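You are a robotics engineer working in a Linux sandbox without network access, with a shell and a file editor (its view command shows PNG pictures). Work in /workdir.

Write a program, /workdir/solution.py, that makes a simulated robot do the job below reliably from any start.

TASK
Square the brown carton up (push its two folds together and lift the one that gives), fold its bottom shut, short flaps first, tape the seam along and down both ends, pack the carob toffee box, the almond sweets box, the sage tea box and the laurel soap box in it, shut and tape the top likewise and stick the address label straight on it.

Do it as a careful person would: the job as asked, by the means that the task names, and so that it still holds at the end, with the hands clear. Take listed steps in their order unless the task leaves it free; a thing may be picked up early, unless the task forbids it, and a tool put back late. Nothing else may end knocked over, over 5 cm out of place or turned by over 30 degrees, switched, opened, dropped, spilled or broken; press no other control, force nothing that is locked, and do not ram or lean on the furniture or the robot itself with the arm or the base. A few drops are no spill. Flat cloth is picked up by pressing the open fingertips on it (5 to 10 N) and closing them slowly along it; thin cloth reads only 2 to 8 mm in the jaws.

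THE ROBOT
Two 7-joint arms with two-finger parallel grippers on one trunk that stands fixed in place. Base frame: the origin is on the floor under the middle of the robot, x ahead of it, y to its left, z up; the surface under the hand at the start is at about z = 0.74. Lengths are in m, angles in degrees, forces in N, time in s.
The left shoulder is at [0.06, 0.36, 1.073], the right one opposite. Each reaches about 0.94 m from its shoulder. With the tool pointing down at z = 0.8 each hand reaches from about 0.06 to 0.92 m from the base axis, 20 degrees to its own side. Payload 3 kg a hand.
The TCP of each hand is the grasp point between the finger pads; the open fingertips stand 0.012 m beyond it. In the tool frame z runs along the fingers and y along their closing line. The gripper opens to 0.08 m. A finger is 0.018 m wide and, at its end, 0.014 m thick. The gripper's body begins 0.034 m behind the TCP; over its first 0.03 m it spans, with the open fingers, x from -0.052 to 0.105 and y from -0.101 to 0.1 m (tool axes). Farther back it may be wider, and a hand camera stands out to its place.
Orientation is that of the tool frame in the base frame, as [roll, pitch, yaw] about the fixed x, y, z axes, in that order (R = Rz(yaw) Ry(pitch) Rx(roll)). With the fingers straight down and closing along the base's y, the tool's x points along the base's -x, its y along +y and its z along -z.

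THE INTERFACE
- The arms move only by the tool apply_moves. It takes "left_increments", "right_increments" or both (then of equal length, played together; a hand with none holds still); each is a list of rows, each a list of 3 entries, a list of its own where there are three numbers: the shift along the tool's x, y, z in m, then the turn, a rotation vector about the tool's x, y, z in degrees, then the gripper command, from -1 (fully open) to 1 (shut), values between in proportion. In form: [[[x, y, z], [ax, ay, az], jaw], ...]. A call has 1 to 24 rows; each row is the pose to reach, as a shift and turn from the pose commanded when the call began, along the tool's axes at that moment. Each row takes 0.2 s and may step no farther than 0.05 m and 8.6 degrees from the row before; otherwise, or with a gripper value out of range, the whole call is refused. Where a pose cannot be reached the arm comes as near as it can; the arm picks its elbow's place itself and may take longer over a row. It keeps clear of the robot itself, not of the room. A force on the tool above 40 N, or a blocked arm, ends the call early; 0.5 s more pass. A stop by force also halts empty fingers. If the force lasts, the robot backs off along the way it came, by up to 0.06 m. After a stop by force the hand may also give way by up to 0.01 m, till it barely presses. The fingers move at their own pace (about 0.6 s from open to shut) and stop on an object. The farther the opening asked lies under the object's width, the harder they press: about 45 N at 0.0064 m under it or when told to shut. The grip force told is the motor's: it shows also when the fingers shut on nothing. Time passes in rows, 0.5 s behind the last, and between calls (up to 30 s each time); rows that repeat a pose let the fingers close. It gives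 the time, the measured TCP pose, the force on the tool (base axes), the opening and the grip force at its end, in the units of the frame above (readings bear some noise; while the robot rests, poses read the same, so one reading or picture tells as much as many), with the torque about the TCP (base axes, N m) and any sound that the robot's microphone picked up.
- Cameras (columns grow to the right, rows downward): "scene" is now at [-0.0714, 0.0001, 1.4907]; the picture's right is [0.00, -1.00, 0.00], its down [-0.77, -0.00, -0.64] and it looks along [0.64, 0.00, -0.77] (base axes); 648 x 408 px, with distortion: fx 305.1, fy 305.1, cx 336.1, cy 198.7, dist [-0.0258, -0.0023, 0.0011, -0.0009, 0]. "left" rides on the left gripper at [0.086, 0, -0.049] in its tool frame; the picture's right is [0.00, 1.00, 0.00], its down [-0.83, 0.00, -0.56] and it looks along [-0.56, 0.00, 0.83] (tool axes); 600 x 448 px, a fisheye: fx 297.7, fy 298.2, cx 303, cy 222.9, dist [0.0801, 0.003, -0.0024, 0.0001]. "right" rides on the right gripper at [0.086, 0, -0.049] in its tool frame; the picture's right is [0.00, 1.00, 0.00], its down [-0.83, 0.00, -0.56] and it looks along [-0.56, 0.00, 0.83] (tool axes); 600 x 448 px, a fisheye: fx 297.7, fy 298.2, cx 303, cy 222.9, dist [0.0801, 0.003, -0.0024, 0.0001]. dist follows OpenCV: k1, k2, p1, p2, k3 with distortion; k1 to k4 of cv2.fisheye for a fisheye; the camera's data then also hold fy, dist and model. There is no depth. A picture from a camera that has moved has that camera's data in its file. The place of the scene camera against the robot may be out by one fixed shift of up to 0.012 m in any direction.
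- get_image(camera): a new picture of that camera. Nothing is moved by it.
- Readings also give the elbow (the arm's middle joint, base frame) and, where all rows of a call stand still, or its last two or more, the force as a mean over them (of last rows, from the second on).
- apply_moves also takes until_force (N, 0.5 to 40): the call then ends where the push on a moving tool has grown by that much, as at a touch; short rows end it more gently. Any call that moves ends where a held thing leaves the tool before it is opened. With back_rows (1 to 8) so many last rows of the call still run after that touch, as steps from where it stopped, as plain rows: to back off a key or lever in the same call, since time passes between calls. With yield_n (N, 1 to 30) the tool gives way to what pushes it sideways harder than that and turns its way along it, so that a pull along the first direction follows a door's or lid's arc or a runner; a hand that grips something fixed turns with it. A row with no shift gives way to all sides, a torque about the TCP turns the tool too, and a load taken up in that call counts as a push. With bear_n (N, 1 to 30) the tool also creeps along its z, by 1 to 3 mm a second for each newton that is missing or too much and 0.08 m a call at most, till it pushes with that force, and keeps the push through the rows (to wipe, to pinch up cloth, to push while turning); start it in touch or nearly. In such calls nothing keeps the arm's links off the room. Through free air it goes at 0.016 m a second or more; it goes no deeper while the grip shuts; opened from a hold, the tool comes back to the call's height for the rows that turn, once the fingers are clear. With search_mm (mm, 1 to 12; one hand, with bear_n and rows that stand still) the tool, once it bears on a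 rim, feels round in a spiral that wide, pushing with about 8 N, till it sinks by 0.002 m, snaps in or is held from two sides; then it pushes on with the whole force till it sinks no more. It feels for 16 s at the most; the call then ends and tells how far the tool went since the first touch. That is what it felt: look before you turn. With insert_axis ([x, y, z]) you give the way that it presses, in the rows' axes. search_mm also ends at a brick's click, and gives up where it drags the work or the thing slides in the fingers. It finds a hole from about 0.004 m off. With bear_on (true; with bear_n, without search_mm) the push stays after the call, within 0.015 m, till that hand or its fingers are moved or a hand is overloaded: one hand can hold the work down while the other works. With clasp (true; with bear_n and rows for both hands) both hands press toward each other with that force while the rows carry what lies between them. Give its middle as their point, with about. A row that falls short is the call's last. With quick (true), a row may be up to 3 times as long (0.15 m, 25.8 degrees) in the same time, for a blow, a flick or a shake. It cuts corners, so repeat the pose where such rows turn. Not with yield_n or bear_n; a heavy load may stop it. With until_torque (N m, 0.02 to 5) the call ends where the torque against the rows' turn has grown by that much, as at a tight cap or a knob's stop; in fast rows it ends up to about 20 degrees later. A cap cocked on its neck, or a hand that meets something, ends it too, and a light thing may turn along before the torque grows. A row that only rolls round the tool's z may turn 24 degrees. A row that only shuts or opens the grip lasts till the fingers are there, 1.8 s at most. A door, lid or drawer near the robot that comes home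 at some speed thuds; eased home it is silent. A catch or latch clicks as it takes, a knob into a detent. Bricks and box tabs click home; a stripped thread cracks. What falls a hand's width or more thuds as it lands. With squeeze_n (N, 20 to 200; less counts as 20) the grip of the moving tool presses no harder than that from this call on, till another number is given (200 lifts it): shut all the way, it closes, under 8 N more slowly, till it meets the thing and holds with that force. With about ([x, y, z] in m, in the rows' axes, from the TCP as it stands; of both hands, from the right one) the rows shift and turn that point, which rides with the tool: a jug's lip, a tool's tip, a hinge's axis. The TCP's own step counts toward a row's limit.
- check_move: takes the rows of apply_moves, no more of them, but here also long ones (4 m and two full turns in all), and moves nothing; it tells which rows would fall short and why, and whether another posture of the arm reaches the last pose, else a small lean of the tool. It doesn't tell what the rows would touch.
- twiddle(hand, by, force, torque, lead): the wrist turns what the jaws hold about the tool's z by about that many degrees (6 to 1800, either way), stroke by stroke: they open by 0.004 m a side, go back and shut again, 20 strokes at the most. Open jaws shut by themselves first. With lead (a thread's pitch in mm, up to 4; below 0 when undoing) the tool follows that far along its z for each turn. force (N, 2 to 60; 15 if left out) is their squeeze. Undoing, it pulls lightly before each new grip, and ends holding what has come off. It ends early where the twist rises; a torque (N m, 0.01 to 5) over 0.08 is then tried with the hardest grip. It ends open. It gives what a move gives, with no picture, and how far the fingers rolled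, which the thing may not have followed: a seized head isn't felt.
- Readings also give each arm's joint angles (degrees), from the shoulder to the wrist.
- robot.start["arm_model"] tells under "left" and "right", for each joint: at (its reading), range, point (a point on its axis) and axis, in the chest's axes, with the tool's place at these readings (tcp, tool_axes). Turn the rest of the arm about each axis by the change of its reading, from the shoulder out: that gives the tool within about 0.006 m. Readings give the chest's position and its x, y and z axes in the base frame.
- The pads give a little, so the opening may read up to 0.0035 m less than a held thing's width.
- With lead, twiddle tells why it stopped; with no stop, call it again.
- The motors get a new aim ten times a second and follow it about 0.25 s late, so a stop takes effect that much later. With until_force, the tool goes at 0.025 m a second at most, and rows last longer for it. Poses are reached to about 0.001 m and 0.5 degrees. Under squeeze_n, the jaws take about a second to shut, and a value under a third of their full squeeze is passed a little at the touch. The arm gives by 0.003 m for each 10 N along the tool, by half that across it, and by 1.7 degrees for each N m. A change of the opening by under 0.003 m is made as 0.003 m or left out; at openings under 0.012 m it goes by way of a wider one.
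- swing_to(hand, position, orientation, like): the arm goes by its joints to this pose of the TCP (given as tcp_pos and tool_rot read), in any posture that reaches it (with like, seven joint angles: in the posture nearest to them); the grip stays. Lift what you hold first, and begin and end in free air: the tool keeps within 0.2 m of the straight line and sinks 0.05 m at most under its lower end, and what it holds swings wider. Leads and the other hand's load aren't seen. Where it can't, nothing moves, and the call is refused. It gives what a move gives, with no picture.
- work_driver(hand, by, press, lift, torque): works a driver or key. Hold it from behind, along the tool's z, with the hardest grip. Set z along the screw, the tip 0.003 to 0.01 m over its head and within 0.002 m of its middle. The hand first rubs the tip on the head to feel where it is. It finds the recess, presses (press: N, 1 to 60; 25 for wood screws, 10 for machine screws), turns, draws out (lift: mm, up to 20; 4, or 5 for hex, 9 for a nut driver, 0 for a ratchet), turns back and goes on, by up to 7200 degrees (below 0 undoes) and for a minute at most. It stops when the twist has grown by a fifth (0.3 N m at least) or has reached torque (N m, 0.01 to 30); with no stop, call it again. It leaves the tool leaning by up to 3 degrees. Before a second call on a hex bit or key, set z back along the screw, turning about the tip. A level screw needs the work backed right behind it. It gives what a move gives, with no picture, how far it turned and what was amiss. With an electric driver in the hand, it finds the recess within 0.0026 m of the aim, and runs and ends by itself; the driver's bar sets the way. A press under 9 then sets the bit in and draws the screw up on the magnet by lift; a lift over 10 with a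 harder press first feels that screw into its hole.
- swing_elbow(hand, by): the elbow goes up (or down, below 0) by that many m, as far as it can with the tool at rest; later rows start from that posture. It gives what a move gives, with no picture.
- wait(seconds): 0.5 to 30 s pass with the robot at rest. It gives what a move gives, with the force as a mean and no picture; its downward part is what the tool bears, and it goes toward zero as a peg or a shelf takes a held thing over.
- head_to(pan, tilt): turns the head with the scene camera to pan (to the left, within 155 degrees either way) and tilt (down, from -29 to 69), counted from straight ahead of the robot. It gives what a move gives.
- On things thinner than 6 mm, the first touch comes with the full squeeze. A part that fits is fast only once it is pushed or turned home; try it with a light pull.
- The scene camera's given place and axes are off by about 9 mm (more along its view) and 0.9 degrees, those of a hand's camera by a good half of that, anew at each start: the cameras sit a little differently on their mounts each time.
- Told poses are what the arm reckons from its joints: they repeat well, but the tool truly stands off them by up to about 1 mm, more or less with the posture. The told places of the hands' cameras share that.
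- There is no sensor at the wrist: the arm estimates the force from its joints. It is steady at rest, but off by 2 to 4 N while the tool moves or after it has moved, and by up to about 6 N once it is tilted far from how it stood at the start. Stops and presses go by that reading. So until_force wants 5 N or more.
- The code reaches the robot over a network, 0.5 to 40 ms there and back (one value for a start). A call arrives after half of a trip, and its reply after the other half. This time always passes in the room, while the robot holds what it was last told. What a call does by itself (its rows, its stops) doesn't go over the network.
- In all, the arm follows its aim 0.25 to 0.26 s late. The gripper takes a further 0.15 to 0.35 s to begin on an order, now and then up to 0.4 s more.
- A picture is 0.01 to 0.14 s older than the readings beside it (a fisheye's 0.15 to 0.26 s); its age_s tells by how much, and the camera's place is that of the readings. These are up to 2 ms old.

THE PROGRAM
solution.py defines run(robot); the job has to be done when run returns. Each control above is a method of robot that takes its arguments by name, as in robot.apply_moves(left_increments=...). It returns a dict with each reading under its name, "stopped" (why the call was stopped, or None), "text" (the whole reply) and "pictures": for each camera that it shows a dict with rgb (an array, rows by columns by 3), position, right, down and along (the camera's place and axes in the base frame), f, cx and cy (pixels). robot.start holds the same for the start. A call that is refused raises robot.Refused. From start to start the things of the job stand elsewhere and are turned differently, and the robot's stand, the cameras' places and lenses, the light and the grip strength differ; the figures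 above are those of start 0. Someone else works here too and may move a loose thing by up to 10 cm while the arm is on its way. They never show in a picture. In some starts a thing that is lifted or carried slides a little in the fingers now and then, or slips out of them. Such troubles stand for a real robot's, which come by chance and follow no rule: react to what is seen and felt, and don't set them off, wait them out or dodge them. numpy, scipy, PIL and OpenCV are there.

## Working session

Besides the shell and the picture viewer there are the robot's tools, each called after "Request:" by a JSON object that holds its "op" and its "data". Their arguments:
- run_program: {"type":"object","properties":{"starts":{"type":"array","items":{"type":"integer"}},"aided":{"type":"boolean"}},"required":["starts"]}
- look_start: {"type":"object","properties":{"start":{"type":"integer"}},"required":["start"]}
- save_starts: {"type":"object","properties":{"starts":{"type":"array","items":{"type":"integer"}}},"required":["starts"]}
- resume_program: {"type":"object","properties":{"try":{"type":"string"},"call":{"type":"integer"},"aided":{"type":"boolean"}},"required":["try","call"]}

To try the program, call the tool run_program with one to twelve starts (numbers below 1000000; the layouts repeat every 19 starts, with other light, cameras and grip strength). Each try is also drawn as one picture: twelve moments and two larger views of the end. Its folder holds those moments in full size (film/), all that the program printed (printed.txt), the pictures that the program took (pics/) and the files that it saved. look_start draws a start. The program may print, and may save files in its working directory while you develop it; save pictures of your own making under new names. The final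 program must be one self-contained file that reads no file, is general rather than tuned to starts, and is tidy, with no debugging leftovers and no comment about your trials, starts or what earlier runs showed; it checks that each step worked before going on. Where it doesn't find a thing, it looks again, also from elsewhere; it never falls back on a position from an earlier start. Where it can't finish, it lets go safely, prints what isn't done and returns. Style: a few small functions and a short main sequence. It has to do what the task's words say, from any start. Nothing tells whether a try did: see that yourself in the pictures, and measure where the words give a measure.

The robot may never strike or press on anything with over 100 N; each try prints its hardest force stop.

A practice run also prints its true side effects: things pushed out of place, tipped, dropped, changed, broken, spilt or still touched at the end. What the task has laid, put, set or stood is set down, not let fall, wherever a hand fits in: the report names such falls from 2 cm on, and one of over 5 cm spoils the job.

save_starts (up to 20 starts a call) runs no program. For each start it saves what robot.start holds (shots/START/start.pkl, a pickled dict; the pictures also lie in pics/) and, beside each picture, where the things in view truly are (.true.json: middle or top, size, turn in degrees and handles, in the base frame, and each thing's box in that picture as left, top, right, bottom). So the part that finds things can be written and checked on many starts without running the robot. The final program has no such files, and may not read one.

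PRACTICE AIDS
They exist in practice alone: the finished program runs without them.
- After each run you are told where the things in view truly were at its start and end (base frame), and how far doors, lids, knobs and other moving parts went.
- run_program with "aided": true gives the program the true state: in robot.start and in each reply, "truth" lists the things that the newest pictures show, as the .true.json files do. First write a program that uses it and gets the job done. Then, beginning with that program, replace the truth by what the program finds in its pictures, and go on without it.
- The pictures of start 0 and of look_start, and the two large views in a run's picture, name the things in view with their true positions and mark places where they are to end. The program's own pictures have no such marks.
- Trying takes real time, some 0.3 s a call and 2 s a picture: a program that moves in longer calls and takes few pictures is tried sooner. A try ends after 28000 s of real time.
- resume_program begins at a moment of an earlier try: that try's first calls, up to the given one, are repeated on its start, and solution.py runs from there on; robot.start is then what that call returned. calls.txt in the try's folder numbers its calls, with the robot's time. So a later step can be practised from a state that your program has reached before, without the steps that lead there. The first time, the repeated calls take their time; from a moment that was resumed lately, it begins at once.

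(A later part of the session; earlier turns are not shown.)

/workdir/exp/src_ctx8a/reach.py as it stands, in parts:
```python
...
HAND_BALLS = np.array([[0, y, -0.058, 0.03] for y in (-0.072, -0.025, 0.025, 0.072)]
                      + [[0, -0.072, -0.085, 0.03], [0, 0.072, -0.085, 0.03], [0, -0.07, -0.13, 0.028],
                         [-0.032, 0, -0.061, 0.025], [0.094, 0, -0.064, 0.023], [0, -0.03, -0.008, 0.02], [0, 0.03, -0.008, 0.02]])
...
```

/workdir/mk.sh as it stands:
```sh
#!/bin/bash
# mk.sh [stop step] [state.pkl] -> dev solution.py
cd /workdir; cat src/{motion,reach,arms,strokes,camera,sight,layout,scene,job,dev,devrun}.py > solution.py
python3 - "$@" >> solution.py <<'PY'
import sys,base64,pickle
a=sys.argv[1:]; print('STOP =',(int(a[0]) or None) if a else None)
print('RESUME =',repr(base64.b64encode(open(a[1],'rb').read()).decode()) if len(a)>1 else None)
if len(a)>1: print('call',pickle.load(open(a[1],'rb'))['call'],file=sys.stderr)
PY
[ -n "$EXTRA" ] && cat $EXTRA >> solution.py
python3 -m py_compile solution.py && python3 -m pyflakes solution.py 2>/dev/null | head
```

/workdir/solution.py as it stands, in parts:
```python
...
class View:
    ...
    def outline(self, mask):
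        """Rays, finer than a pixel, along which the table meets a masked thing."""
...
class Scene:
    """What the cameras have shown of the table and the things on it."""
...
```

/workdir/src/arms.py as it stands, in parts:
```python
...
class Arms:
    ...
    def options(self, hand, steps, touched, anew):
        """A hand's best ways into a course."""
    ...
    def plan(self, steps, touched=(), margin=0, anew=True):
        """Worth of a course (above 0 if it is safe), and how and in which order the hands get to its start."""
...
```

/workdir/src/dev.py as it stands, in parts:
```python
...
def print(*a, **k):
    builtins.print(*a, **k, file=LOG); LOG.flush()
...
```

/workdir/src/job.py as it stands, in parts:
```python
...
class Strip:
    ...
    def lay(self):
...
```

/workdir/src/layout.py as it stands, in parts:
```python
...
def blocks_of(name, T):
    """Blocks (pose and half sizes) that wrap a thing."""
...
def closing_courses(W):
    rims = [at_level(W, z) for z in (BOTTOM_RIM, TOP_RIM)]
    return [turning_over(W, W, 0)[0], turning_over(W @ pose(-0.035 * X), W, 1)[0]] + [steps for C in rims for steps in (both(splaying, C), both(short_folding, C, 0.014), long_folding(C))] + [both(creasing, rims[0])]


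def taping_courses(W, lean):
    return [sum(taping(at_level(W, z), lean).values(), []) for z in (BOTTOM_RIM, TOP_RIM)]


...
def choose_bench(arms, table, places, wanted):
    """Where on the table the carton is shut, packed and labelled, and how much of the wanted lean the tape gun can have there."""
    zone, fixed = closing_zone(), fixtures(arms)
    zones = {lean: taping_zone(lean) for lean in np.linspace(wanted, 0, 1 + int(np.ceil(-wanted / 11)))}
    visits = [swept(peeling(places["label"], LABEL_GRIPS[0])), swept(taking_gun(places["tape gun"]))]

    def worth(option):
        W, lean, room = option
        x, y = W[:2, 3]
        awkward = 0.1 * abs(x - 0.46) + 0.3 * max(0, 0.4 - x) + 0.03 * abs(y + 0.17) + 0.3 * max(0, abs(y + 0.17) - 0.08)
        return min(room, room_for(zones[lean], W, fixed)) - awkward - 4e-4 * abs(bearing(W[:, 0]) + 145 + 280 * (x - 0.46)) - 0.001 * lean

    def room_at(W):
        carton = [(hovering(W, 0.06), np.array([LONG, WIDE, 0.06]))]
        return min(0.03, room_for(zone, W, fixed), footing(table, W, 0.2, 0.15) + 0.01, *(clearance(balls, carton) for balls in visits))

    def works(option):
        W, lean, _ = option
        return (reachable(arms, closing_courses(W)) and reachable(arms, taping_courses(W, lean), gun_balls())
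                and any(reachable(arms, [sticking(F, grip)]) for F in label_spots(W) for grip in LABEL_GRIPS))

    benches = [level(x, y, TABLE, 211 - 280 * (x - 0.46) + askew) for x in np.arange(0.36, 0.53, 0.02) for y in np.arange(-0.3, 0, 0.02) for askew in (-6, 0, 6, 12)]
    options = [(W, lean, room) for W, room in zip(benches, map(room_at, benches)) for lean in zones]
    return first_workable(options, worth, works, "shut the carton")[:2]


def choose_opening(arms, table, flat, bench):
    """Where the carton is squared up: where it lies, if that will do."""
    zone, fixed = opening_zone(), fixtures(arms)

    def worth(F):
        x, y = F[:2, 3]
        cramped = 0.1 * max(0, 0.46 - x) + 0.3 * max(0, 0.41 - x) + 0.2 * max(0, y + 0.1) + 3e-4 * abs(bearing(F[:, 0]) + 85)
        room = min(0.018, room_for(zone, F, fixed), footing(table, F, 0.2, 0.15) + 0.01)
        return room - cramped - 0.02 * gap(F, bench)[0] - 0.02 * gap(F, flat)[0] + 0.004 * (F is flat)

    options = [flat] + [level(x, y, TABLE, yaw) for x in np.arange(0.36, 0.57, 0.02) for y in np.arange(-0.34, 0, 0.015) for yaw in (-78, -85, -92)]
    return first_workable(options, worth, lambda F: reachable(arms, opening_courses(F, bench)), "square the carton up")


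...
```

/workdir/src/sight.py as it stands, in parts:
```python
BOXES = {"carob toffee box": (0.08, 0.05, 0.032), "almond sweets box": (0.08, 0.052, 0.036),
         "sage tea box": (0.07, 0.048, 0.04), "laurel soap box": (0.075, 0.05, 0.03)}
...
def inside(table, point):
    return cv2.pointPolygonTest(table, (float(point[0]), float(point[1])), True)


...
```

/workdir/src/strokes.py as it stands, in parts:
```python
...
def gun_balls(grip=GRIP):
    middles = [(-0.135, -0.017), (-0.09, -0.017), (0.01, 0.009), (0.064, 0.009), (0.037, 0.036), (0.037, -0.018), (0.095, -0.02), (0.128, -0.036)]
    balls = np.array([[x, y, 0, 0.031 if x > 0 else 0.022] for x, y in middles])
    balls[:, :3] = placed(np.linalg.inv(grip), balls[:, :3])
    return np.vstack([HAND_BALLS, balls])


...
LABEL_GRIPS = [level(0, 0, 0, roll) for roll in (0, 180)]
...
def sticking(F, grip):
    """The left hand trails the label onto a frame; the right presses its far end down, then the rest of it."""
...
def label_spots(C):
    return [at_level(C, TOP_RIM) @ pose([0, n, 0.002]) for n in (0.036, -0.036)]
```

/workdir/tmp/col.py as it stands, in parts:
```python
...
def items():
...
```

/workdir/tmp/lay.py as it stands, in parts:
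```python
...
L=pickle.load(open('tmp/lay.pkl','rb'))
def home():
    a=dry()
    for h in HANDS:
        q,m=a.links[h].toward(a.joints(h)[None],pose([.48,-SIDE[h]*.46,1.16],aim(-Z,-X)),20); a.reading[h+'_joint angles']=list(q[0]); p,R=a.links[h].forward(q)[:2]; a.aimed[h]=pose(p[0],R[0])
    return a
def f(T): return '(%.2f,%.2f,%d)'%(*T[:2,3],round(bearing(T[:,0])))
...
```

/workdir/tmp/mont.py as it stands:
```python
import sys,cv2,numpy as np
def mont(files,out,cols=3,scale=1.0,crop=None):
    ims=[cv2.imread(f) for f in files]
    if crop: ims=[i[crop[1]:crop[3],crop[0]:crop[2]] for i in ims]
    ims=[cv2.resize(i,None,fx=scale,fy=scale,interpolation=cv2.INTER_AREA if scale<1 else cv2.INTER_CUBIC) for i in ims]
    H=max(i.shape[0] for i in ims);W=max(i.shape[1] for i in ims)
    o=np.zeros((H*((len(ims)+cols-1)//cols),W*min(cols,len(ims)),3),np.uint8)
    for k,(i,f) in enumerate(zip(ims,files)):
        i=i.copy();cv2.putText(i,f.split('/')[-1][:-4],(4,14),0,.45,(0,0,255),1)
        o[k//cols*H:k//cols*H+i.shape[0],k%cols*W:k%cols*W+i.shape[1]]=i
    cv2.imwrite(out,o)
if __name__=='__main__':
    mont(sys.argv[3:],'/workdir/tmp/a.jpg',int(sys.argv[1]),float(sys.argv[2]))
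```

```bash
cd /workdir && export OMP_NUM_THREADS=1; cat > tmp/l14.py <<'EOF'
exec(open('tmp/lay.py').read().split("if __name__")[0])
for n in range(19):
    l=L[n]; print(n,{k[:5]:f(T) for k,T in l['things'].items() if k not in BOXES},'edge',round(inside(l['table'],[.4,-.2]),2))
l=L[14]; a=home(); th=l['things']; a.blocks={k:blocks_of(k,T) for k,T in th.items()}
def first_workable(options,worth,works,what):
    ranked=sorted(((worth(o),k) for k,o in enumerate(options)),reverse=True)
    for v,k in ranked[:40:3]:
        W,lean,room=options[k]; r=[round(a.plan(s,("carton",*BOXES),.1)[0],1) for s in closing_courses(W)]
        a.links['right'].load=gun_balls(); t=[round(a.plan(s,("carton",*BOXES),.1)[0],1) for s in taping_courses(W,lean)]; a.links['right'].load=HAND_BALLS
        print(round(v,3),f(W),lean,round(room,3),*r,'|',*t,'|',*[round(a.plan(sticking(F,g),("carton",*BOXES),.1)[0],1) for F in label_spots(W) for g in LABEL_GRIPS])
    return options[0]
choose_bench(a,l['table'],th,-22)
EOF
python3 tmp/l14.py; python3 tmp/mont.py 2 1 shots/14/pics/000_scene.png shots/3/pics/000_scene.png
```

```text
0 {'leafl': '(0.82,-0.26,-5)', 'label': '(0.65,0.00,-26)', 'tape ': '(0.54,-0.65,-10)'} edge 0.1
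1 {'leafl': '(0.83,-0.34,-10)', 'label': '(0.67,-0.05,-1)', 'tape ': '(0.57,-0.59,-10)'} edge 0.08
2 {'leafl': '(0.71,-0.25,0)', 'label': '(0.54,0.08,0)', 'tape ': '(0.44,-0.56,10)'} edge 0.15
3 {'leafl': '(0.70,-0.20,-9)', 'label': '(0.54,0.08,0)', 'tape ': '(0.44,-0.55,9)'} edge 0.16
4 {'leafl': '(0.71,-0.20,0)', 'label': '(0.54,0.13,0)', 'tape ': '(0.44,-0.50,10)'} edge 0.17
5 {'leafl': '(0.70,-0.30,4)', 'label': '(0.59,0.07,11)', 'tape ': '(0.46,-0.53,6)'} edge 0.19
6 {'leafl': '(0.81,-0.39,-1)', 'label': '(0.75,-0.03,9)', 'tape ': '(0.61,-0.62,-14)'} edge 0.04
7 {'leafl': '(0.79,-0.19,-8)', 'label': '(0.64,0.08,0)', 'tape ': '(0.54,-0.55,9)'} edge 0.09
8 {'leafl': '(0.71,-0.10,-1)', 'label': '(0.60,0.06,3)', 'tape ': '(0.53,-0.52,-5)'} edge 0.14
9 {'leafl': '(0.72,-0.21,2)', 'label': '(0.59,0.23,-11)', 'tape ': '(0.50,-0.41,27)'} edge 0.14
10 {'leafl': '(0.80,-0.21,-1)', 'label': '(0.63,0.05,16)', 'tape ': '(0.48,-0.52,-4)'} edge 0.14
11 {'leafl': '(0.73,-0.22,-2)', 'label': '(0.59,0.02,8)', 'tape ': '(0.44,-0.52,3)'} edge 0.19
12 {'leafl': '(0.80,-0.25,-4)', 'label': '(0.68,0.04,-14)', 'tape ': '(0.63,-0.58,-12)'} edge 0.11
13 {'leafl': '(0.77,-0.25,16)', 'label': '(0.60,0.18,1)', 'tape ': '(0.55,-0.54,0)'} edge 0.14
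14 {'leafl': '(0.58,-0.22,-12)', 'label': '(0.55,0.09,-18)', 'tape ': '(0.47,-0.65,10)'} edge 0.16
15 {'leafl': '(0.74,-0.36,-6)', 'label': '(0.59,-0.06,0)', 'tape ': '(0.53,-0.62,22)'} edge 0.17
16 {'leafl': '(0.68,-0.11,17)', 'label': '(0.49,0.29,33)', 'tape ': '(0.60,-0.47,-8)'} edge 0.14
17 {'leafl': '(0.74,-0.29,-7)', 'label': '(0.56,-0.04,-13)', 'tape ': '(0.51,-0.63,11)'} edge 0.18
18 {'leafl': '(0.82,-0.33,-1)', 'label': '(0.69,0.07,-26)', 'tape ': '(0.55,-0.57,7)'} edge 0.09
-0.0 (0.36,-0.08,-109) -22.0 0.009 3.0 -0.0 3.3 3.4 3.1 3.2 3.2 3.1 3.6 | 2.4 2.5 | 3.2 3.5 2.6 3.0
-0.006 (0.36,-0.12,-109) -22.0 0.001 2.5 -0.4 3.3 3.3 3.1 3.2 3.0 3.1 3.4 | 3.1 -0.1 | 3.1 3.4 2.5 2.8
-0.011 (0.36,-0.10,-109) -11.0 0.005 3.0 -0.2 3.3 3.3 3.1 3.2 3.1 3.1 3.5 | 2.9 2.8 | 3.2 3.5 2.5 2.9
-0.014 (0.36,-0.06,-109) -22.0 0.002 2.3 -0.0 3.3 3.6 3.1 3.2 3.3 2.9 3.6 | -0.2 -0.1 | 3.2 3.5 2.8 3.1
-0.016 (0.36,-0.14,-109) -22.0 -0.002 -0.1 -0.6 3.3 3.2 3.1 3.2 2.9 3.0 3.3 | 3.0 -0.4 | 3.1 3.3 2.1 2.4
-0.02 (0.36,-0.08,-115) -11.0 0.009 2.6 -0.1 3.4 3.3 3.1 3.3 3.2 2.9 3.5 | 2.7 -0.2 | 3.1 3.4 2.6 2.9
-0.022 (0.36,-0.08,-109) 0.0 0.009 3.0 -0.0 3.3 3.4 3.1 3.2 3.2 3.1 3.6 | 2.6 2.6 | 3.2 3.5 2.6 3.0
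-0.022 (0.36,-0.04,-115) -22.0 -0.003 -0.2 -0.2 3.5 3.6 3.1 3.3 3.4 2.9 3.6 | -0.7 -9.5 | 3.2 3.5 2.9 3.2
-0.023 (0.38,-0.06,-115) -11.0 -0.005 -0.2 -0.7 3.4 3.6 3.1 3.3 3.4 2.9 3.6 | 2.5 -0.2 | 2.9 3.2 2.9 3.2
-0.025 (0.36,-0.06,-109) -11.0 0.002 2.3 -0.0 3.3 3.6 3.1 3.2 3.3 2.9 3.6 | -0.2 -0.1 | 3.2 3.5 2.8 3.1
-0.025 (0.36,-0.12,-109) 0.0 0.001 2.5 -0.4 3.3 3.3 3.1 3.2 3.0 3.1 3.4 | 3.0 3.0 | 3.1 3.4 2.5 2.8
-0.027 (0.36,-0.10,-115) 0.0 0.005 3.1 -0.2 3.3 3.3 3.1 3.2 3.0 3.1 3.4 | 2.8 -0.2 | 3.0 3.3 2.4 2.8
-0.028 (0.36,-0.12,-115) -11.0 0.002 3.1 -0.4 3.3 3.2 3.1 3.2 2.9 3.0 3.3 | 3.0 -0.5 | 2.9 3.2 2.1 2.4
-0.029 (0.38,-0.06,-121) -22.0 -0.002 2.6 -0.6 3.5 3.6 3.1 3.4 3.4 3.0 3.6 | -0.1 -0.9 | 2.9 3.2 2.9 3.2
```

View /workdir/tmp/a.jpg

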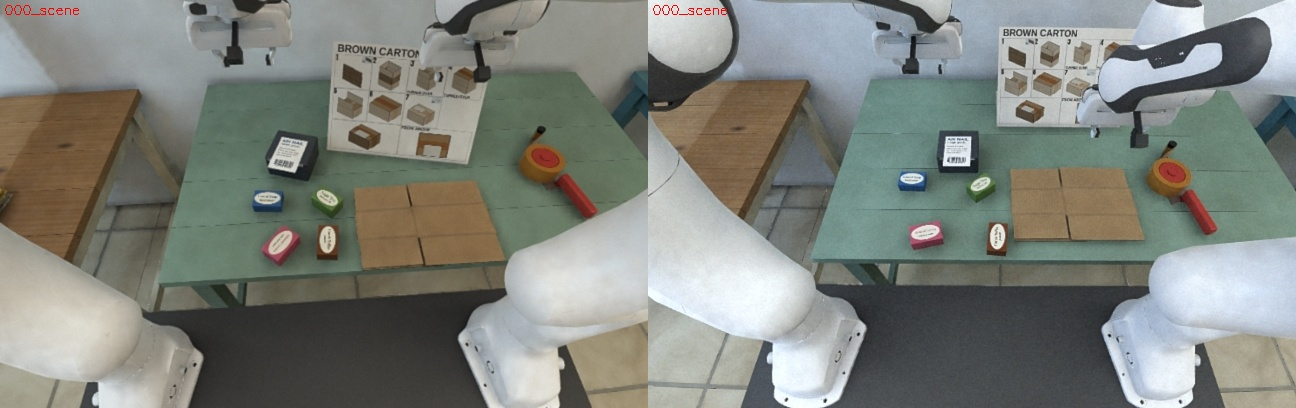

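```bash
cd /workdir && export OMP_NUM_THREADS=1; sed -i 's/for x in np.arange(0.36, 0.53, 0.02) for y in np.arange(-0.3, 0, 0.02)/for x in np.arange(0.32, 0.53, 0.02) for y in np.arange(-0.3, 0, 0.02)/; s/for x in np.arange(0.36, 0.57, 0.02) for y in np.arange(-0.34, 0, 0.015)/for x in np.arange(0.32, 0.57, 0.02) for y in np.arange(-0.34, 0, 0.015)/' src/layout.py; python3 tmp/l14.py | tail -14 & python3 tmp/lay.py -22 14; wait
```

```text
14 [9]W (0.34,-0.10,-109) lean -22.0 22 22 [1]O (0.40,-0.25,-92) 18 from (0.35,-0.18,-91) 58s
0.0 (0.34,-0.10,-103) -22.0 0.014 2.2 2.6 3.3 3.2 3.0 3.2 3.0 3.0 3.4 | 2.8 -0.0 | 3.1 3.4 2.5 2.8
-0.0 (0.36,-0.10,-109) -22.0 0.005 3.0 -0.2 3.3 3.3 3.1 3.2 3.1 3.1 3.5 | 2.8 2.8 | 3.2 3.5 2.5 2.9
-0.003 (0.34,-0.16,-103) -22.0 0.009 -1.1 1.9 3.2 2.9 3.1 3.2 2.4 3.0 3.3 | -0.1 2.9 | 2.9 3.2 -0.1 -0.1
-0.005 (0.34,-0.18,-103) -22.0 0.007 -1.5 -0.4 3.2 2.7 3.1 3.2 -0.0 3.0 3.2 | -0.3 2.8 | 2.9 3.2 -0.2 -0.2
-0.006 (0.34,-0.14,-109) -22.0 0.003 1.9 2.8 3.3 2.9 3.1 3.3 2.5 3.0 3.2 | 3.2 -0.0 | 2.8 3.1 -0.1 -0.1
-0.008 (0.36,-0.08,-115) -22.0 0.009 2.6 -0.1 3.4 3.3 3.1 3.3 3.2 2.9 3.5 | 2.7 -0.1 | 3.1 3.4 2.6 2.9
-0.011 (0.34,-0.10,-103) -11.0 0.014 2.2 2.6 3.3 3.2 3.0 3.2 3.0 3.0 3.4 | 2.9 -0.0 | 3.1 3.4 2.5 2.8
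-0.012 (0.34,-0.12,-103) -11.0 0.012 -0.3 2.8 3.2 3.1 3.1 3.2 2.9 3.0 3.3 | 3.0 2.9 | 3.0 3.4 2.1 2.4
-0.012 (0.38,-0.06,-115) -22.0 -0.005 -0.2 -0.7 3.4 3.6 3.1 3.3 3.4 2.9 3.6 | 2.4 -0.0 | 2.9 3.2 2.9 3.2
-0.013 (0.34,-0.18,-109) -22.0 -0.0 -0.7 -0.1 3.3 -0.0 3.1 3.2 -0.1 3.0 3.1 | 2.7 -0.2 | 2.7 3.0 -3.2 -3.2
-0.014 (0.36,-0.06,-115) -11.0 0.013 -0.1 -1.8 3.4 3.5 3.1 3.4 3.3 2.9 3.6 | -0.3 -0.7 | 3.1 3.5 2.7 3.0
-0.015 (0.34,-0.24,-103) -22.0 -0.002 -2.7 -1.4 2.8 -0.1 -0.3 3.0 -0.2 -0.4 3.1 | -0.7 -0.2 | 2.8 3.1 -3.7 -3.7
-0.016 (0.34,-0.18,-103) -11.0 0.007 -1.5 -0.4 3.2 2.7 3.1 3.2 -0.0 3.0 3.2 | 2.3 2.9 | 2.9 3.2 -0.2 -0.2
-0.017 (0.34,-0.08,-109) -11.0 0.008 3.0 1.9 3.3 3.3 2.9 3.2 3.0 2.9 3.4 | -0.1 -0.0 | 3.0 3.4 2.4 2.8
```

```bash
cd /workdir
./mk.sh && wc -l solution.py
```

```text
1822 solution.py
```

Request:
{"op": "run_program", "data": {"starts": [14,16,17,15,1,6,8,9,11,12,18,3], "aided": true}}

```text
start 14: the program ran to its end; ended at 339 s after 182 calls; force stops 1, the hardest at 41 N; side effects: none; picture: runs/075_start14/film.png
truly, at the start (base frame, m): brown carton middle [0.35, -0.18, 0.742], turned -91.0 degrees; carob toffee box middle [0.302, -0.003, 0.756], turned 175.0 degrees; brown carton inside top [0.31, -0.179, 0.818], turned -91.0 degrees; almond sweets box middle [0.3, 0.11, 0.758], turned 141.0 degrees; sage tea box middle [0.419, -0.008, 0.76], turned -133.0 degrees; laurel soap box middle [0.436, 0.149, 0.755], turned -95.0 degrees; address label middle [0.547, 0.091, 0.815], turned -108.0 degrees; leaflet middle [0.674, -0.242, 0.873], turned -102.0 degrees; label feeder middle [0.571, 0.083, 0.777], turned -108.0 degrees; brown carton back top flap middle [0.433, -0.33, 0.751], turned to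 0.0 degrees (shut 90.0, open 0.0); brown carton front top flap middle [0.434, -0.18, 0.742], turned to 0.0 degrees (shut 90.0, open 0.0); brown carton back wall middle [0.349, -0.329, 0.751], turned to 178.0 degrees (shut 90.0, open 0.0); brown carton left top flap middle [0.43, -0.155, 0.748], turned to 0.0 degrees (shut 90.0, open 0.0); brown carton left wall middle [0.35, -0.154, 0.748], turned to 2.0 degrees (shut 90.0, open 0.0); red tape gun middle [0.473, -0.645, 0.769], turned 10.0 degrees; brown carton back bottom flap middle [0.265, -0.329, 0.751], turned to 0.0 degrees (shut 90.0, open 0.0)
truly, at the end (base frame, m): brown carton middle [0.405, -0.161, 0.742], turned -93.0 degrees; carob toffee box middle [0.54, 0.319, 0.756], turned -180.0 degrees; brown carton inside top [0.365, -0.159, 0.818], turned -93.0 degrees; almond sweets box middle [0.3, 0.11, 0.758], turned 141.0 degrees; sage tea box middle [0.418, 0.28, 0.76], turned 180.0 degrees; laurel soap box middle [0.436, 0.149, 0.755], turned -95.0 degrees; address label middle [0.547, 0.091, 0.815], turned -108.0 degrees
truly, parts that move: brown carton back top flap turns from 90 (shut) to 0 (open) degrees: 0 at the start, 0 to 0.5 on the way, 0.5 at the end; brown carton front top flap turns from 90 (shut) to 0 (open) degrees: 0 at the start, 0 to 0 on the way, 0 at the end; brown carton back wall turns from 90 (shut) to 0 (open) degrees: 178 at the start, 91.9 to 178 on the way, 144.6 at the end; brown carton left top flap turns from 90 (shut) to 0 (open) degrees: 0 at the start, 0 to 0 on the way, 0 at the end; brown carton left wall turns from 90 (shut) to 0 (open) degrees: 2 at the start, 2 to 88.1 on the way, 35.4 at the end; brown carton back bottom flap turns from 90 (shut) to 0 (open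) degrees: 0 at the start, 0 to 0 on the way, 0 at the end; brown carton front bottom flap turns from 90 (shut) to 0 (open) degrees: 0 at the start, 0 to 0.2 on the way, 0.2 at the end; brown carton left bottom flap turns from 90 (shut) to 0 (open) degrees: 0 at the start, 0 to 0.4 on the way, 0.4 at the end
in square_up GivenUp() ['a move was stopped (stopped in row 19 (right hand): the forc', 'the arms find no way to their next place', 'the arms find no way to their next place', 'the arms find no way to their next place']

start 16: the program ran to its end; ended at 1035 s after 636 calls; force stops 1, the hardest at 75 N; side effects: none; picture: runs/075_start16/film.png
truly, at the start (base frame, m): brown carton middle [0.419, -0.182, 0.742], turned 21.0 degrees; carob toffee box middle [0.34, 0.122, 0.756], turned -116.0 degrees; brown carton inside top [0.434, -0.219, 0.818], turned 21.0 degrees; almond sweets box middle [0.372, 0.275, 0.758], turned -60.0 degrees; sage tea box middle [0.535, 0.131, 0.76], turned -4.0 degrees; laurel soap box middle [0.437, 0.084, 0.755], turned 119.0 degrees; address label middle [0.493, 0.287, 0.815], turned -57.0 degrees; brown carton left bottom flap middle [0.425, -0.266, 0.748], turned to 0.0 degrees (shut 90.0, open 0.0); brown carton front bottom flap middle [0.449, -0.26, 0.742], turned to 0.0 degrees (shut 90.0, open 0.0); brown carton left wall middle [0.396, -0.191, 0.748], turned to 2.0 degrees (shut 90.0, open 0.0); brown carton back bottom flap middle [0.589, -0.207, 0.751], turned to 0.0 degrees (shut 90.0, open 0.0); label feeder middle [0.515, 0.301, 0.777], turned -57.0 degrees; brown carton back wall middle [0.56, -0.129, 0.751], turned to 178.0 degrees (shut 90.0, open 0.0); brown carton left top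 flap middle [0.367, -0.116, 0.748], turned to 0.0 degrees (shut 90.0, open 0.0); brown carton front top flap middle [0.39, -0.104, 0.742], turned to 0.0 degrees (shut 90.0, open 0.0); red tape gun middle [0.6, -0.468, 0.769], turned -8.0 degrees
truly, at the end (base frame, m): brown carton middle [0.35, -0.113, 0.787], turned 41.0 degrees; address label middle [0.426, -0.204, 0.835], turned 131.0 degrees; label feeder middle [0.515, 0.301, 0.777], turned -57.0 degrees; brown carton back top flap middle [0.43, -0.196, 0.833], turned to 90.3 degrees (shut 90.0, open 0.0); red tape gun middle [0.6, -0.467, 0.769], turned -8.0 degrees; brown carton back wall middle [0.455, -0.225, 0.787], turned to 92.5 degrees (shut 90.0, open 0.0); brown carton left top flap middle [0.353, -0.21, 0.829], turned to 89.9 degrees (shut 90.0, open 0.0); brown carton right top flap middle [0.452, -0.129, 0.829], turned to 90.0 degrees (shut 90.0, open 0.0); brown carton front top flap middle [0.375, -0.142, 0.833], turned to 90.3 degrees (shut 90.0, open 0.0); brown carton left wall middle [0.326, -0.236, 0.787], turned to 87.5 degrees (shut 90.0, open 0.0)
truly, parts that move: brown carton left bottom flap turns from 90 (shut) to 0 (open) degrees: 0 at the start, -0.2 to 107.1 on the way, 89.7 at the end; brown carton front bottom flap turns from 90 (shut) to 0 (open) degrees: 0 at the start, -45.3 to 90.3 on the way, 90.1 at the end; brown carton left wall turns from 90 (shut) to 0 (open) degrees: 2 at the start, 2 to 133.4 on the way, 87.5 at the end; brown carton back bottom flap turns from 90 (shut) to 0 (open) degrees: 0 at the start, -45.4 to 90.4 on the way, 90 at the end; brown carton back wall turns from 90 (shut) to 0 (open) degrees: 178 at the start, 46.6 to 178 on the way, 92.5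 at the end; brown carton left top flap turns from 90 (shut) to 0 (open) degrees: 0 at the start, 0 to 96.2 on the way, 89.9 at the end; brown carton front top flap turns from 90 (shut) to 0 (open) degrees: 0 at the start, -68.6 to 90.4 on the way, 90.3 at the end; brown carton back top flap turns from 90 (shut) to 0 (open) degrees: 0 at the start, -70 to 90.3 on the way, 90.3 at the end
DONE ['a move was stopped (stopped in row 6 (left hand): the force ', 'the arms find no way to their next place']

start 17: the program ran to its end; ended at 697 s after 395 calls; force stops 0; side effects: pp gun is still touched; picture: runs/075_start17/film.png
truly, at the start (base frame, m): brown carton middle [0.445, -0.275, 0.742], turned -10.0 degrees; carob toffee box middle [0.316, -0.119, 0.756], turned -73.0 degrees; brown carton inside top [0.439, -0.314, 0.818], turned -10.0 degrees; almond sweets box middle [0.314, 0.08, 0.758], turned -41.0 degrees; sage tea box middle [0.409, -0.029, 0.76], turned -81.0 degrees; laurel soap box middle [0.425, 0.098, 0.755], turned 120.0 degrees; address label middle [0.558, -0.043, 0.815], turned -103.0 degrees; brown carton left bottom flap middle [0.407, -0.35, 0.748], turned to 0.0 degrees (shut 90.0, open 0.0); brown carton front bottom flap middle [0.431, -0.358, 0.742], turned to 0.0 degrees (shut 90.0, open 0.0); brown carton back bottom flap middle [0.579, -0.383, 0.751], turned to 0.0 degrees (shut 90.0, open 0.0); brown carton left wall middle [0.421, -0.271, 0.748], turned to 2.0 degrees (shut 90.0, open 0.0); brown carton back wall middle [0.593, -0.301, 0.751], turned to 178.0 degrees (shut 90.0, open 0.0); label feeder middle [0.583, -0.049, 0.777], turned -103.0 degrees; red tape gun middle [0.512, -0.633, 0.769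], turned 11.0 degrees; brown carton left top flap middle [0.434, -0.192, 0.748], turned to 0.0 degrees (shut 90.0, open 0.0); brown carton front top flap middle [0.46, -0.193, 0.742], turned to 0.0 degrees (shut 90.0, open 0.0)
truly, at the end (base frame, m): brown carton middle [0.397, -0.211, 0.861], turned -143.0 degrees; carob toffee box middle [0.52, 0.16, 0.756], turned 0.0 degrees; brown carton inside top [0.444, -0.272, 0.901], turned -143.0 degrees; almond sweets box middle [0.314, 0.08, 0.758], turned -41.0 degrees; sage tea box middle [0.409, -0.029, 0.76], turned -81.0 degrees; laurel soap box middle [0.425, 0.098, 0.755], turned 120.0 degrees; address label middle [0.558, -0.042, 0.815], turned -104.0 degrees; red tape gun middle [0.59, -0.148, 1.153], turned 127.0 degrees; brown carton back bottom flap middle [0.468, -0.314, 0.932], turned to 48.8 degrees (shut 90.0, open 0.0); brown carton right bottom flap middle [0.391, -0.313, 0.904], turned to 88.6 degrees (shut 90.0, open 0.0); brown carton front bottom flap middle [0.413, -0.231, 0.936], turned to 41.9 degrees (shut 90.0, open 0.0); brown carton right wall middle [0.36, -0.335, 0.861], turned to 87.6 degrees (shut 90.0, open 0.0); brown carton left bottom flap middle [0.491, -0.234, 0.904], turned to 88.4 degrees (shut 90.0, open 0.0); brown carton back wall middle [0.485, -0.337, 0.861], turned to 92.4 degrees (shut 90.0, open 0.0); brown carton left wall middle [0.522, -0.212, 0.861], turned to 87.6 degrees (shut 90.0, open 0.0); brown carton right top flap middle [0.36, -0.335, 0.782], turned to -0.0 degrees (shut 90.0, open 0.0)
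truly, parts that move: brown carton left bottom flap turns from 90 (shut) to 0 (open) degrees: 0 at the start, -1.1 to 106.9 on the way, 88.4 at the end; brown carton front bottom flap turns from 90 (shut) to 0 (open) degrees: 0 at the start, -45.1 to 90.2 on the way, 41.9 at the end; brown carton back bottom flap turns from 90 (shut) to 0 (open) degrees: 0 at the start, -45.7 to 90.2 on the way, 48.8 at the end; brown carton left wall turns from 90 (shut) to 0 (open) degrees: 2 at the start, 2 to 133.4 on the way, 87.6 at the end; brown carton back wall turns from 90 (shut) to 0 (open) degrees: 178 at the start, 46.6 to 178 on the way, 92.4 at the end; brown carton left top flap turns from 90 (shut) to 0 (open) degrees: 0 at the start, 0 to 0.4 on the way, 0.3 at the end; brown carton front top flap turns from 90 (shut) to 0 (open) degrees: 0 at the start, -2.3 to 1.4 on the way, 0.5 at the end; brown carton back top flap turns from 90 (shut) to 0 (open) degrees: 0 at the start, 0 to 7.3 on the way, 1.6 at the end
in tape GivenUp() ['the carton does not follow the hands', 'the tape gun has slid in the hand', 'the tape gun has slid in the hand', 'the tape gun has slid in the hand', 'the tape gun has slid in the hand']

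start 15: the program ran to its end; ended at 1192 s after 694 calls; force stops 1, the hardest at 40 N; side effects: pp gun is still touched; picture: runs/075_start15/film.png
truly, at the start (base frame, m): brown carton middle [0.39, -0.27, 0.742], turned -105.0 degrees; carob toffee box middle [0.43, 0.043, 0.756], turned 35.0 degrees; brown carton inside top [0.351, -0.26, 0.818], turned -105.0 degrees; almond sweets box middle [0.3, 0.066, 0.758], turned -98.0 degrees; sage tea box middle [0.474, 0.188, 0.76], turned -8.0 degrees; laurel soap box middle [0.409, -0.061, 0.755], turned 44.0 degrees; address label middle [0.586, -0.063, 0.815], turned -90.0 degrees; label feeder middle [0.612, -0.063, 0.777], turned -90.0 degrees; brown carton back top flap middle [0.432, -0.437, 0.751], turned to 0.0 degrees (shut 90.0, open 0.0); red tape gun middle [0.525, -0.621, 0.769], turned 22.0 degrees; brown carton back wall middle [0.351, -0.415, 0.751], turned to 178.0 degrees (shut 90.0, open 0.0); brown carton front top flap middle [0.47, -0.292, 0.742], turned to 0.0 degrees (shut 90.0, open 0.0); brown carton left top flap middle [0.473, -0.267, 0.748], turned to 0.0 degrees (shut 90.0, open 0.0); brown carton left wall middle [0.396, -0.246, 0.748], turned to 2.0 degrees (shut 90.0, open 0.0); brown carton back bottom flap middle [0.27, -0.393, 0.751], turned to 0.0 degrees (shut 90.0, open 0.0); brown carton left bottom flap middle [0.319, -0.225, 0.748], turned to 0.0 degrees (shut 90.0, open 0.0)
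truly, at the end (base frame, m): brown carton middle [0.362, -0.106, 0.787], turned -44.0 degrees; sage tea box middle [0.282, -0.131, 0.799], turned -43.0 degrees; laurel soap box middle [0.343, -0.186, 0.798], turned 137.0 degrees; address label middle [0.586, -0.063, 0.815], turned -90.0 degrees; red tape gun middle [0.532, -0.387, 1.176], turned -171.0 degrees
truly, parts that move: brown carton back top flap turns from 90 (shut) to 0 (open) degrees: 0 at the start, -72.9 to 89.3 on the way, 44.7 at the end; brown carton back wall turns from 90 (shut) to 0 (open) degrees: 178 at the start, 45.1 to 178 on the way, 91.8 at the end; brown carton front top flap turns from 90 (shut) to 0 (open) degrees: 0 at the start, -72.8 to 87.6 on the way, 47.5 at the end; brown carton left top flap turns from 90 (shut) to 0 (open) degrees: 0 at the start, 0 to 96.4 on the way, 88.3 at the end; brown carton left wall turns from 90 (shut) to 0 (open) degrees: 2 at the start, 2 to 134.9 on the way, 88.2 at the end; brown carton back bottom flap turns from 90 (shut) to 0 (open) degrees: 0 at the start, -45.7 to 90.4 on the way, 90 at the end; brown carton left bottom flap turns from 90 (shut) to 0 (open) degrees: 0 at the start, -0.6 to 107.2 on the way, 89.7 at the end; brown carton front bottom flap turns from 90 (shut) to 0 (open) degrees: 0 at the start, -45.1 to 90.3 on the way, 90.1 at the end
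in tape GivenUp() ['a move was stopped (stopped in row 8 (left hand): the force ', 'the tape gun does not meet the carton', 'the carton does not look as it should', 'the carton does not look as it should', 'the carton does not look as it should']

start 1: the program ran to its end; ended at 1381 s after 802 calls; force stops 1, the hardest at 40 N; side effects: none; picture: runs/075_start1/film.png
truly, at the start (base frame, m): brown carton middle [0.614, -0.239, 0.742], turned -81.0 degrees; carob toffee box middle [0.423, -0.016, 0.756], turned -120.0 degrees; brown carton inside top [0.575, -0.245, 0.818], turned -81.0 degrees; almond sweets box middle [0.442, 0.165, 0.758], turned -138.0 degrees; sage tea box middle [0.55, -0.044, 0.76], turned -77.0 degrees; laurel soap box middle [0.436, -0.267, 0.755], turned -50.0 degrees; address label middle [0.669, -0.047, 0.815], turned -91.0 degrees; brown carton back bottom flap middle [0.555, -0.4, 0.751], turned to 0.0 degrees (shut 90.0, open 0.0); brown carton back wall middle [0.638, -0.387, 0.751], turned to 178.0 degrees (shut 90.0, open 0.0); label feeder middle [0.695, -0.048, 0.777], turned -91.0 degrees; brown carton front bottom flap middle [0.531, -0.252, 0.742], turned to 0.0 degrees (shut 90.0, open 0.0); red tape gun middle [0.573, -0.595, 0.769], turned -10.0 degrees; brown carton left bottom flap middle [0.531, -0.227, 0.748], turned to 0.0 degrees (shut 90.0, open 0.0); brown carton back top flap middle [0.721, -0.373, 0.751], turned to 0.0 degrees (shut 90.0, open 0.0); brown carton left wall middle [0.61, -0.214, 0.748], turned to 2.0 degrees (shut 90.0, open 0.0); brown carton front top flap middle [0.697, -0.225, 0.742], turned to 0.0 degrees (shut 90.0, open 0.0)
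truly, at the end (base frame, m): brown carton middle [0.465, -0.157, 0.787], turned 18.0 degrees; address label middle [0.669, -0.047, 0.815], turned -91.0 degrees; brown carton back top flap middle [0.502, -0.266, 0.833], turned to 90.3 degrees (shut 90.0, open 0.0); brown carton left top flap middle [0.429, -0.249, 0.829], turned to 90.0 degrees (shut 90.0, open 0.0); brown carton right top flap middle [0.55, -0.21, 0.829], turned to 90.0 degrees (shut 90.0, open 0.0); brown carton back wall middle [0.514, -0.302, 0.787], turned to 90.6 degrees (shut 90.0, open 0.0); brown carton front top flap middle [0.476, -0.193, 0.833], turned to 90.3 degrees (shut 90.0, open 0.0); brown carton left wall middle [0.392, -0.261, 0.787], turned to 89.4 degrees (shut 90.0, open 0.0); brown carton right wall middle [0.586, -0.198, 0.787], turned to 89.4 degrees (shut 90.0, open 0.0); red tape gun middle [0.574, -0.597, 0.769], turned -10.0 degrees
truly, parts that move: brown carton back bottom flap turns from 90 (shut) to 0 (open) degrees: 0 at the start, -44.8 to 90.3 on the way, 90 at the end; brown carton back wall turns from 90 (shut) to 0 (open) degrees: 178 at the start, 46.3 to 178 on the way, 90.6 at the end; brown carton front bottom flap turns from 90 (shut) to 0 (open) degrees: 0 at the start, -45 to 90.3 on the way, 90 at the end; brown carton left bottom flap turns from 90 (shut) to 0 (open) degrees: 0 at the start, -0.2 to 108.9 on the way, 89.7 at the end; brown carton back top flap turns from 90 (shut) to 0 (open) degrees: 0 at the start, -71.2 to 90.3 on the way, 90.3 at the end; brown carton left wall turns from 90 (shut) to 0 (open) degrees: 2 at the start, 2 to 133.7 on the way, 89.4 at the end; brown carton front top flap turns from 90 (shut) to 0 (open) degrees: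 0 at the start, -71.5 to 90.3 on the way, 90.3 at the end; brown carton left top flap turns from 90 (shut) to 0 (open) degrees: 0 at the start, 0 to 95.1 on the way, 90 at the end
in stick_label GivenUp() ['a move was stopped (fell short)', 'the tape does not hold the flaps down', 'the tape does not hold the flaps down', 'the hands cannot bring the label to the carton', 'the hands cannot bring the label to the carton', 'the hands cannot bring the label to the carton', 'the hands cannot bring the label to the carton']

start 6: the program ran to its end; ended at 836 s after 503 calls; force stops 0; side effects: none; picture: runs/075_start6/film.png
truly, at the start (base frame, m): brown carton middle [0.59, -0.213, 0.742], turned -79.0 degrees; carob toffee box middle [0.449, 0.021, 0.756], turned -71.0 degrees; brown carton inside top [0.551, -0.221, 0.818], turned -79.0 degrees; almond sweets box middle [0.53, 0.2, 0.758], turned -133.0 degrees; sage tea box middle [0.613, -0.043, 0.76], turned 147.0 degrees; laurel soap box middle [0.554, 0.068, 0.755], turned -16.0 degrees; address label middle [0.75, -0.031, 0.815], turned -81.0 degrees; brown carton back wall middle [0.618, -0.361, 0.751], turned to 178.0 degrees (shut 90.0, open 0.0); brown carton back bottom flap middle [0.536, -0.376, 0.751], turned to 0.0 degrees (shut 90.0, open 0.0); brown carton back top flap middle [0.7, -0.345, 0.751], turned to 0.0 degrees (shut 90.0, open 0.0); brown carton front bottom flap middle [0.507, -0.229, 0.742], turned to 0.0 degrees (shut 90.0, open 0.0); brown carton left wall middle [0.585, -0.189, 0.748], turned to 2.0 degrees (shut 90.0, open 0.0); brown carton left bottom flap middle [0.506, -0.204, 0.748], turned to 0.0 degrees (shut 90.0, open 0.0); label feeder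 middle [0.775, -0.027, 0.777], turned -81.0 degrees; brown carton front top flap middle [0.672, -0.198, 0.742], turned to 0.0 degrees (shut 90.0, open 0.0); brown carton left top flap middle [0.663, -0.174, 0.748], turned to 0.0 degrees (shut 90.0, open 0.0)
truly, at the end (base frame, m): brown carton middle [0.462, -0.172, 0.787], turned 26.0 degrees; carob toffee box middle [0.465, -0.261, 0.763], turned -154.0 degrees; brown carton inside top [0.496, -0.241, 0.748], turned 26.0 degrees; almond sweets box middle [0.538, -0.226, 0.765], turned 27.0 degrees; sage tea box middle [0.462, -0.261, 0.799], turned 26.0 degrees; laurel soap box middle [0.536, -0.223, 0.798], turned -153.0 degrees; address label middle [0.75, -0.031, 0.815], turned -81.0 degrees
truly, parts that move: brown carton back wall turns from 90 (shut) to 0 (open) degrees: 178 at the start, 45.6 to 178 on the way, 92.5 at the end; brown carton back bottom flap turns from 90 (shut) to 0 (open) degrees: 0 at the start, -45.7 to 90.4 on the way, 90.2 at the end; brown carton back top flap turns from 90 (shut) to 0 (open) degrees: 0 at the start, -66.8 to 5.2 on the way, -46.1 at the end; brown carton front bottom flap turns from 90 (shut) to 0 (open) degrees: 0 at the start, -44.9 to 90.3 on the way, 90.2 at the end; brown carton left wall turns from 90 (shut) to 0 (open) degrees: 2 at the start, 2 to 134.4 on the way, 87.5 at the end; brown carton left bottom flap turns from 90 (shut) to 0 (open) degrees: 0 at the start, -0.4 to 107.9 on the way, 89.9 at the end; brown carton front top flap turns from 90 (shut) to 0 (open) degrees: 0 at the start, -58.7 to 1.3 on the way, -45.3 at the end; brown carton left top flap turns from 90 (shut) to 0 (open) degrees: 0 at the start, 0 to 1.1 on the way, 1.1 at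 the end
in fold_short_flaps GivenUp() ['the arms find no way to their next place', 'the arms find no way to their next place', 'the arms find no way to their next place', 'the arms find no way to their next place']

start 8: the program ran to its end; ended at 182 s after 102 calls; force stops 0; side effects: pp almond is still touched; picture: runs/075_start8/film.png
truly, at the start (base frame, m): brown carton middle [0.485, -0.14, 0.742], turned -119.0 degrees; carob toffee box middle [0.36, 0.062, 0.756], turned -75.0 degrees; brown carton inside top [0.451, -0.121, 0.818], turned -119.0 degrees; almond sweets box middle [0.424, 0.171, 0.758], turned 0.0 degrees; sage tea box middle [0.429, 0.303, 0.76], turned -130.0 degrees; laurel soap box middle [0.499, 0.069, 0.755], turned -133.0 degrees; address label middle [0.605, 0.061, 0.815], turned -87.0 degrees; brown carton left top flap middle [0.567, -0.157, 0.748], turned to 0.0 degrees (shut 90.0, open 0.0); brown carton front top flap middle [0.558, -0.181, 0.742], turned to 0.0 degrees (shut 90.0, open 0.0); brown carton left wall middle [0.497, -0.118, 0.748], turned to 2.0 degrees (shut 90.0, open 0.0); brown carton back top flap middle [0.485, -0.312, 0.751], turned to 0.0 degrees (shut 90.0, open 0.0); brown carton back wall middle [0.412, -0.271, 0.751], turned to 178.0 degrees (shut 90.0, open 0.0); leaflet middle [0.81, -0.104, 0.873], turned -91.0 degrees; brown carton left bottom flap middle [0.428, -0.079, 0.748], turned to 0.0 degrees (shut 90.0, open 0.0); brown carton front bottom flap middle [0.412, -0.099, 0.742], turned to 0.0 degrees (shut 90.0, open 0.0); brown carton back bottom flap middle [0.339, -0.23, 0.751], turned to 0.0 degrees (shut 90.0, open 0.0)
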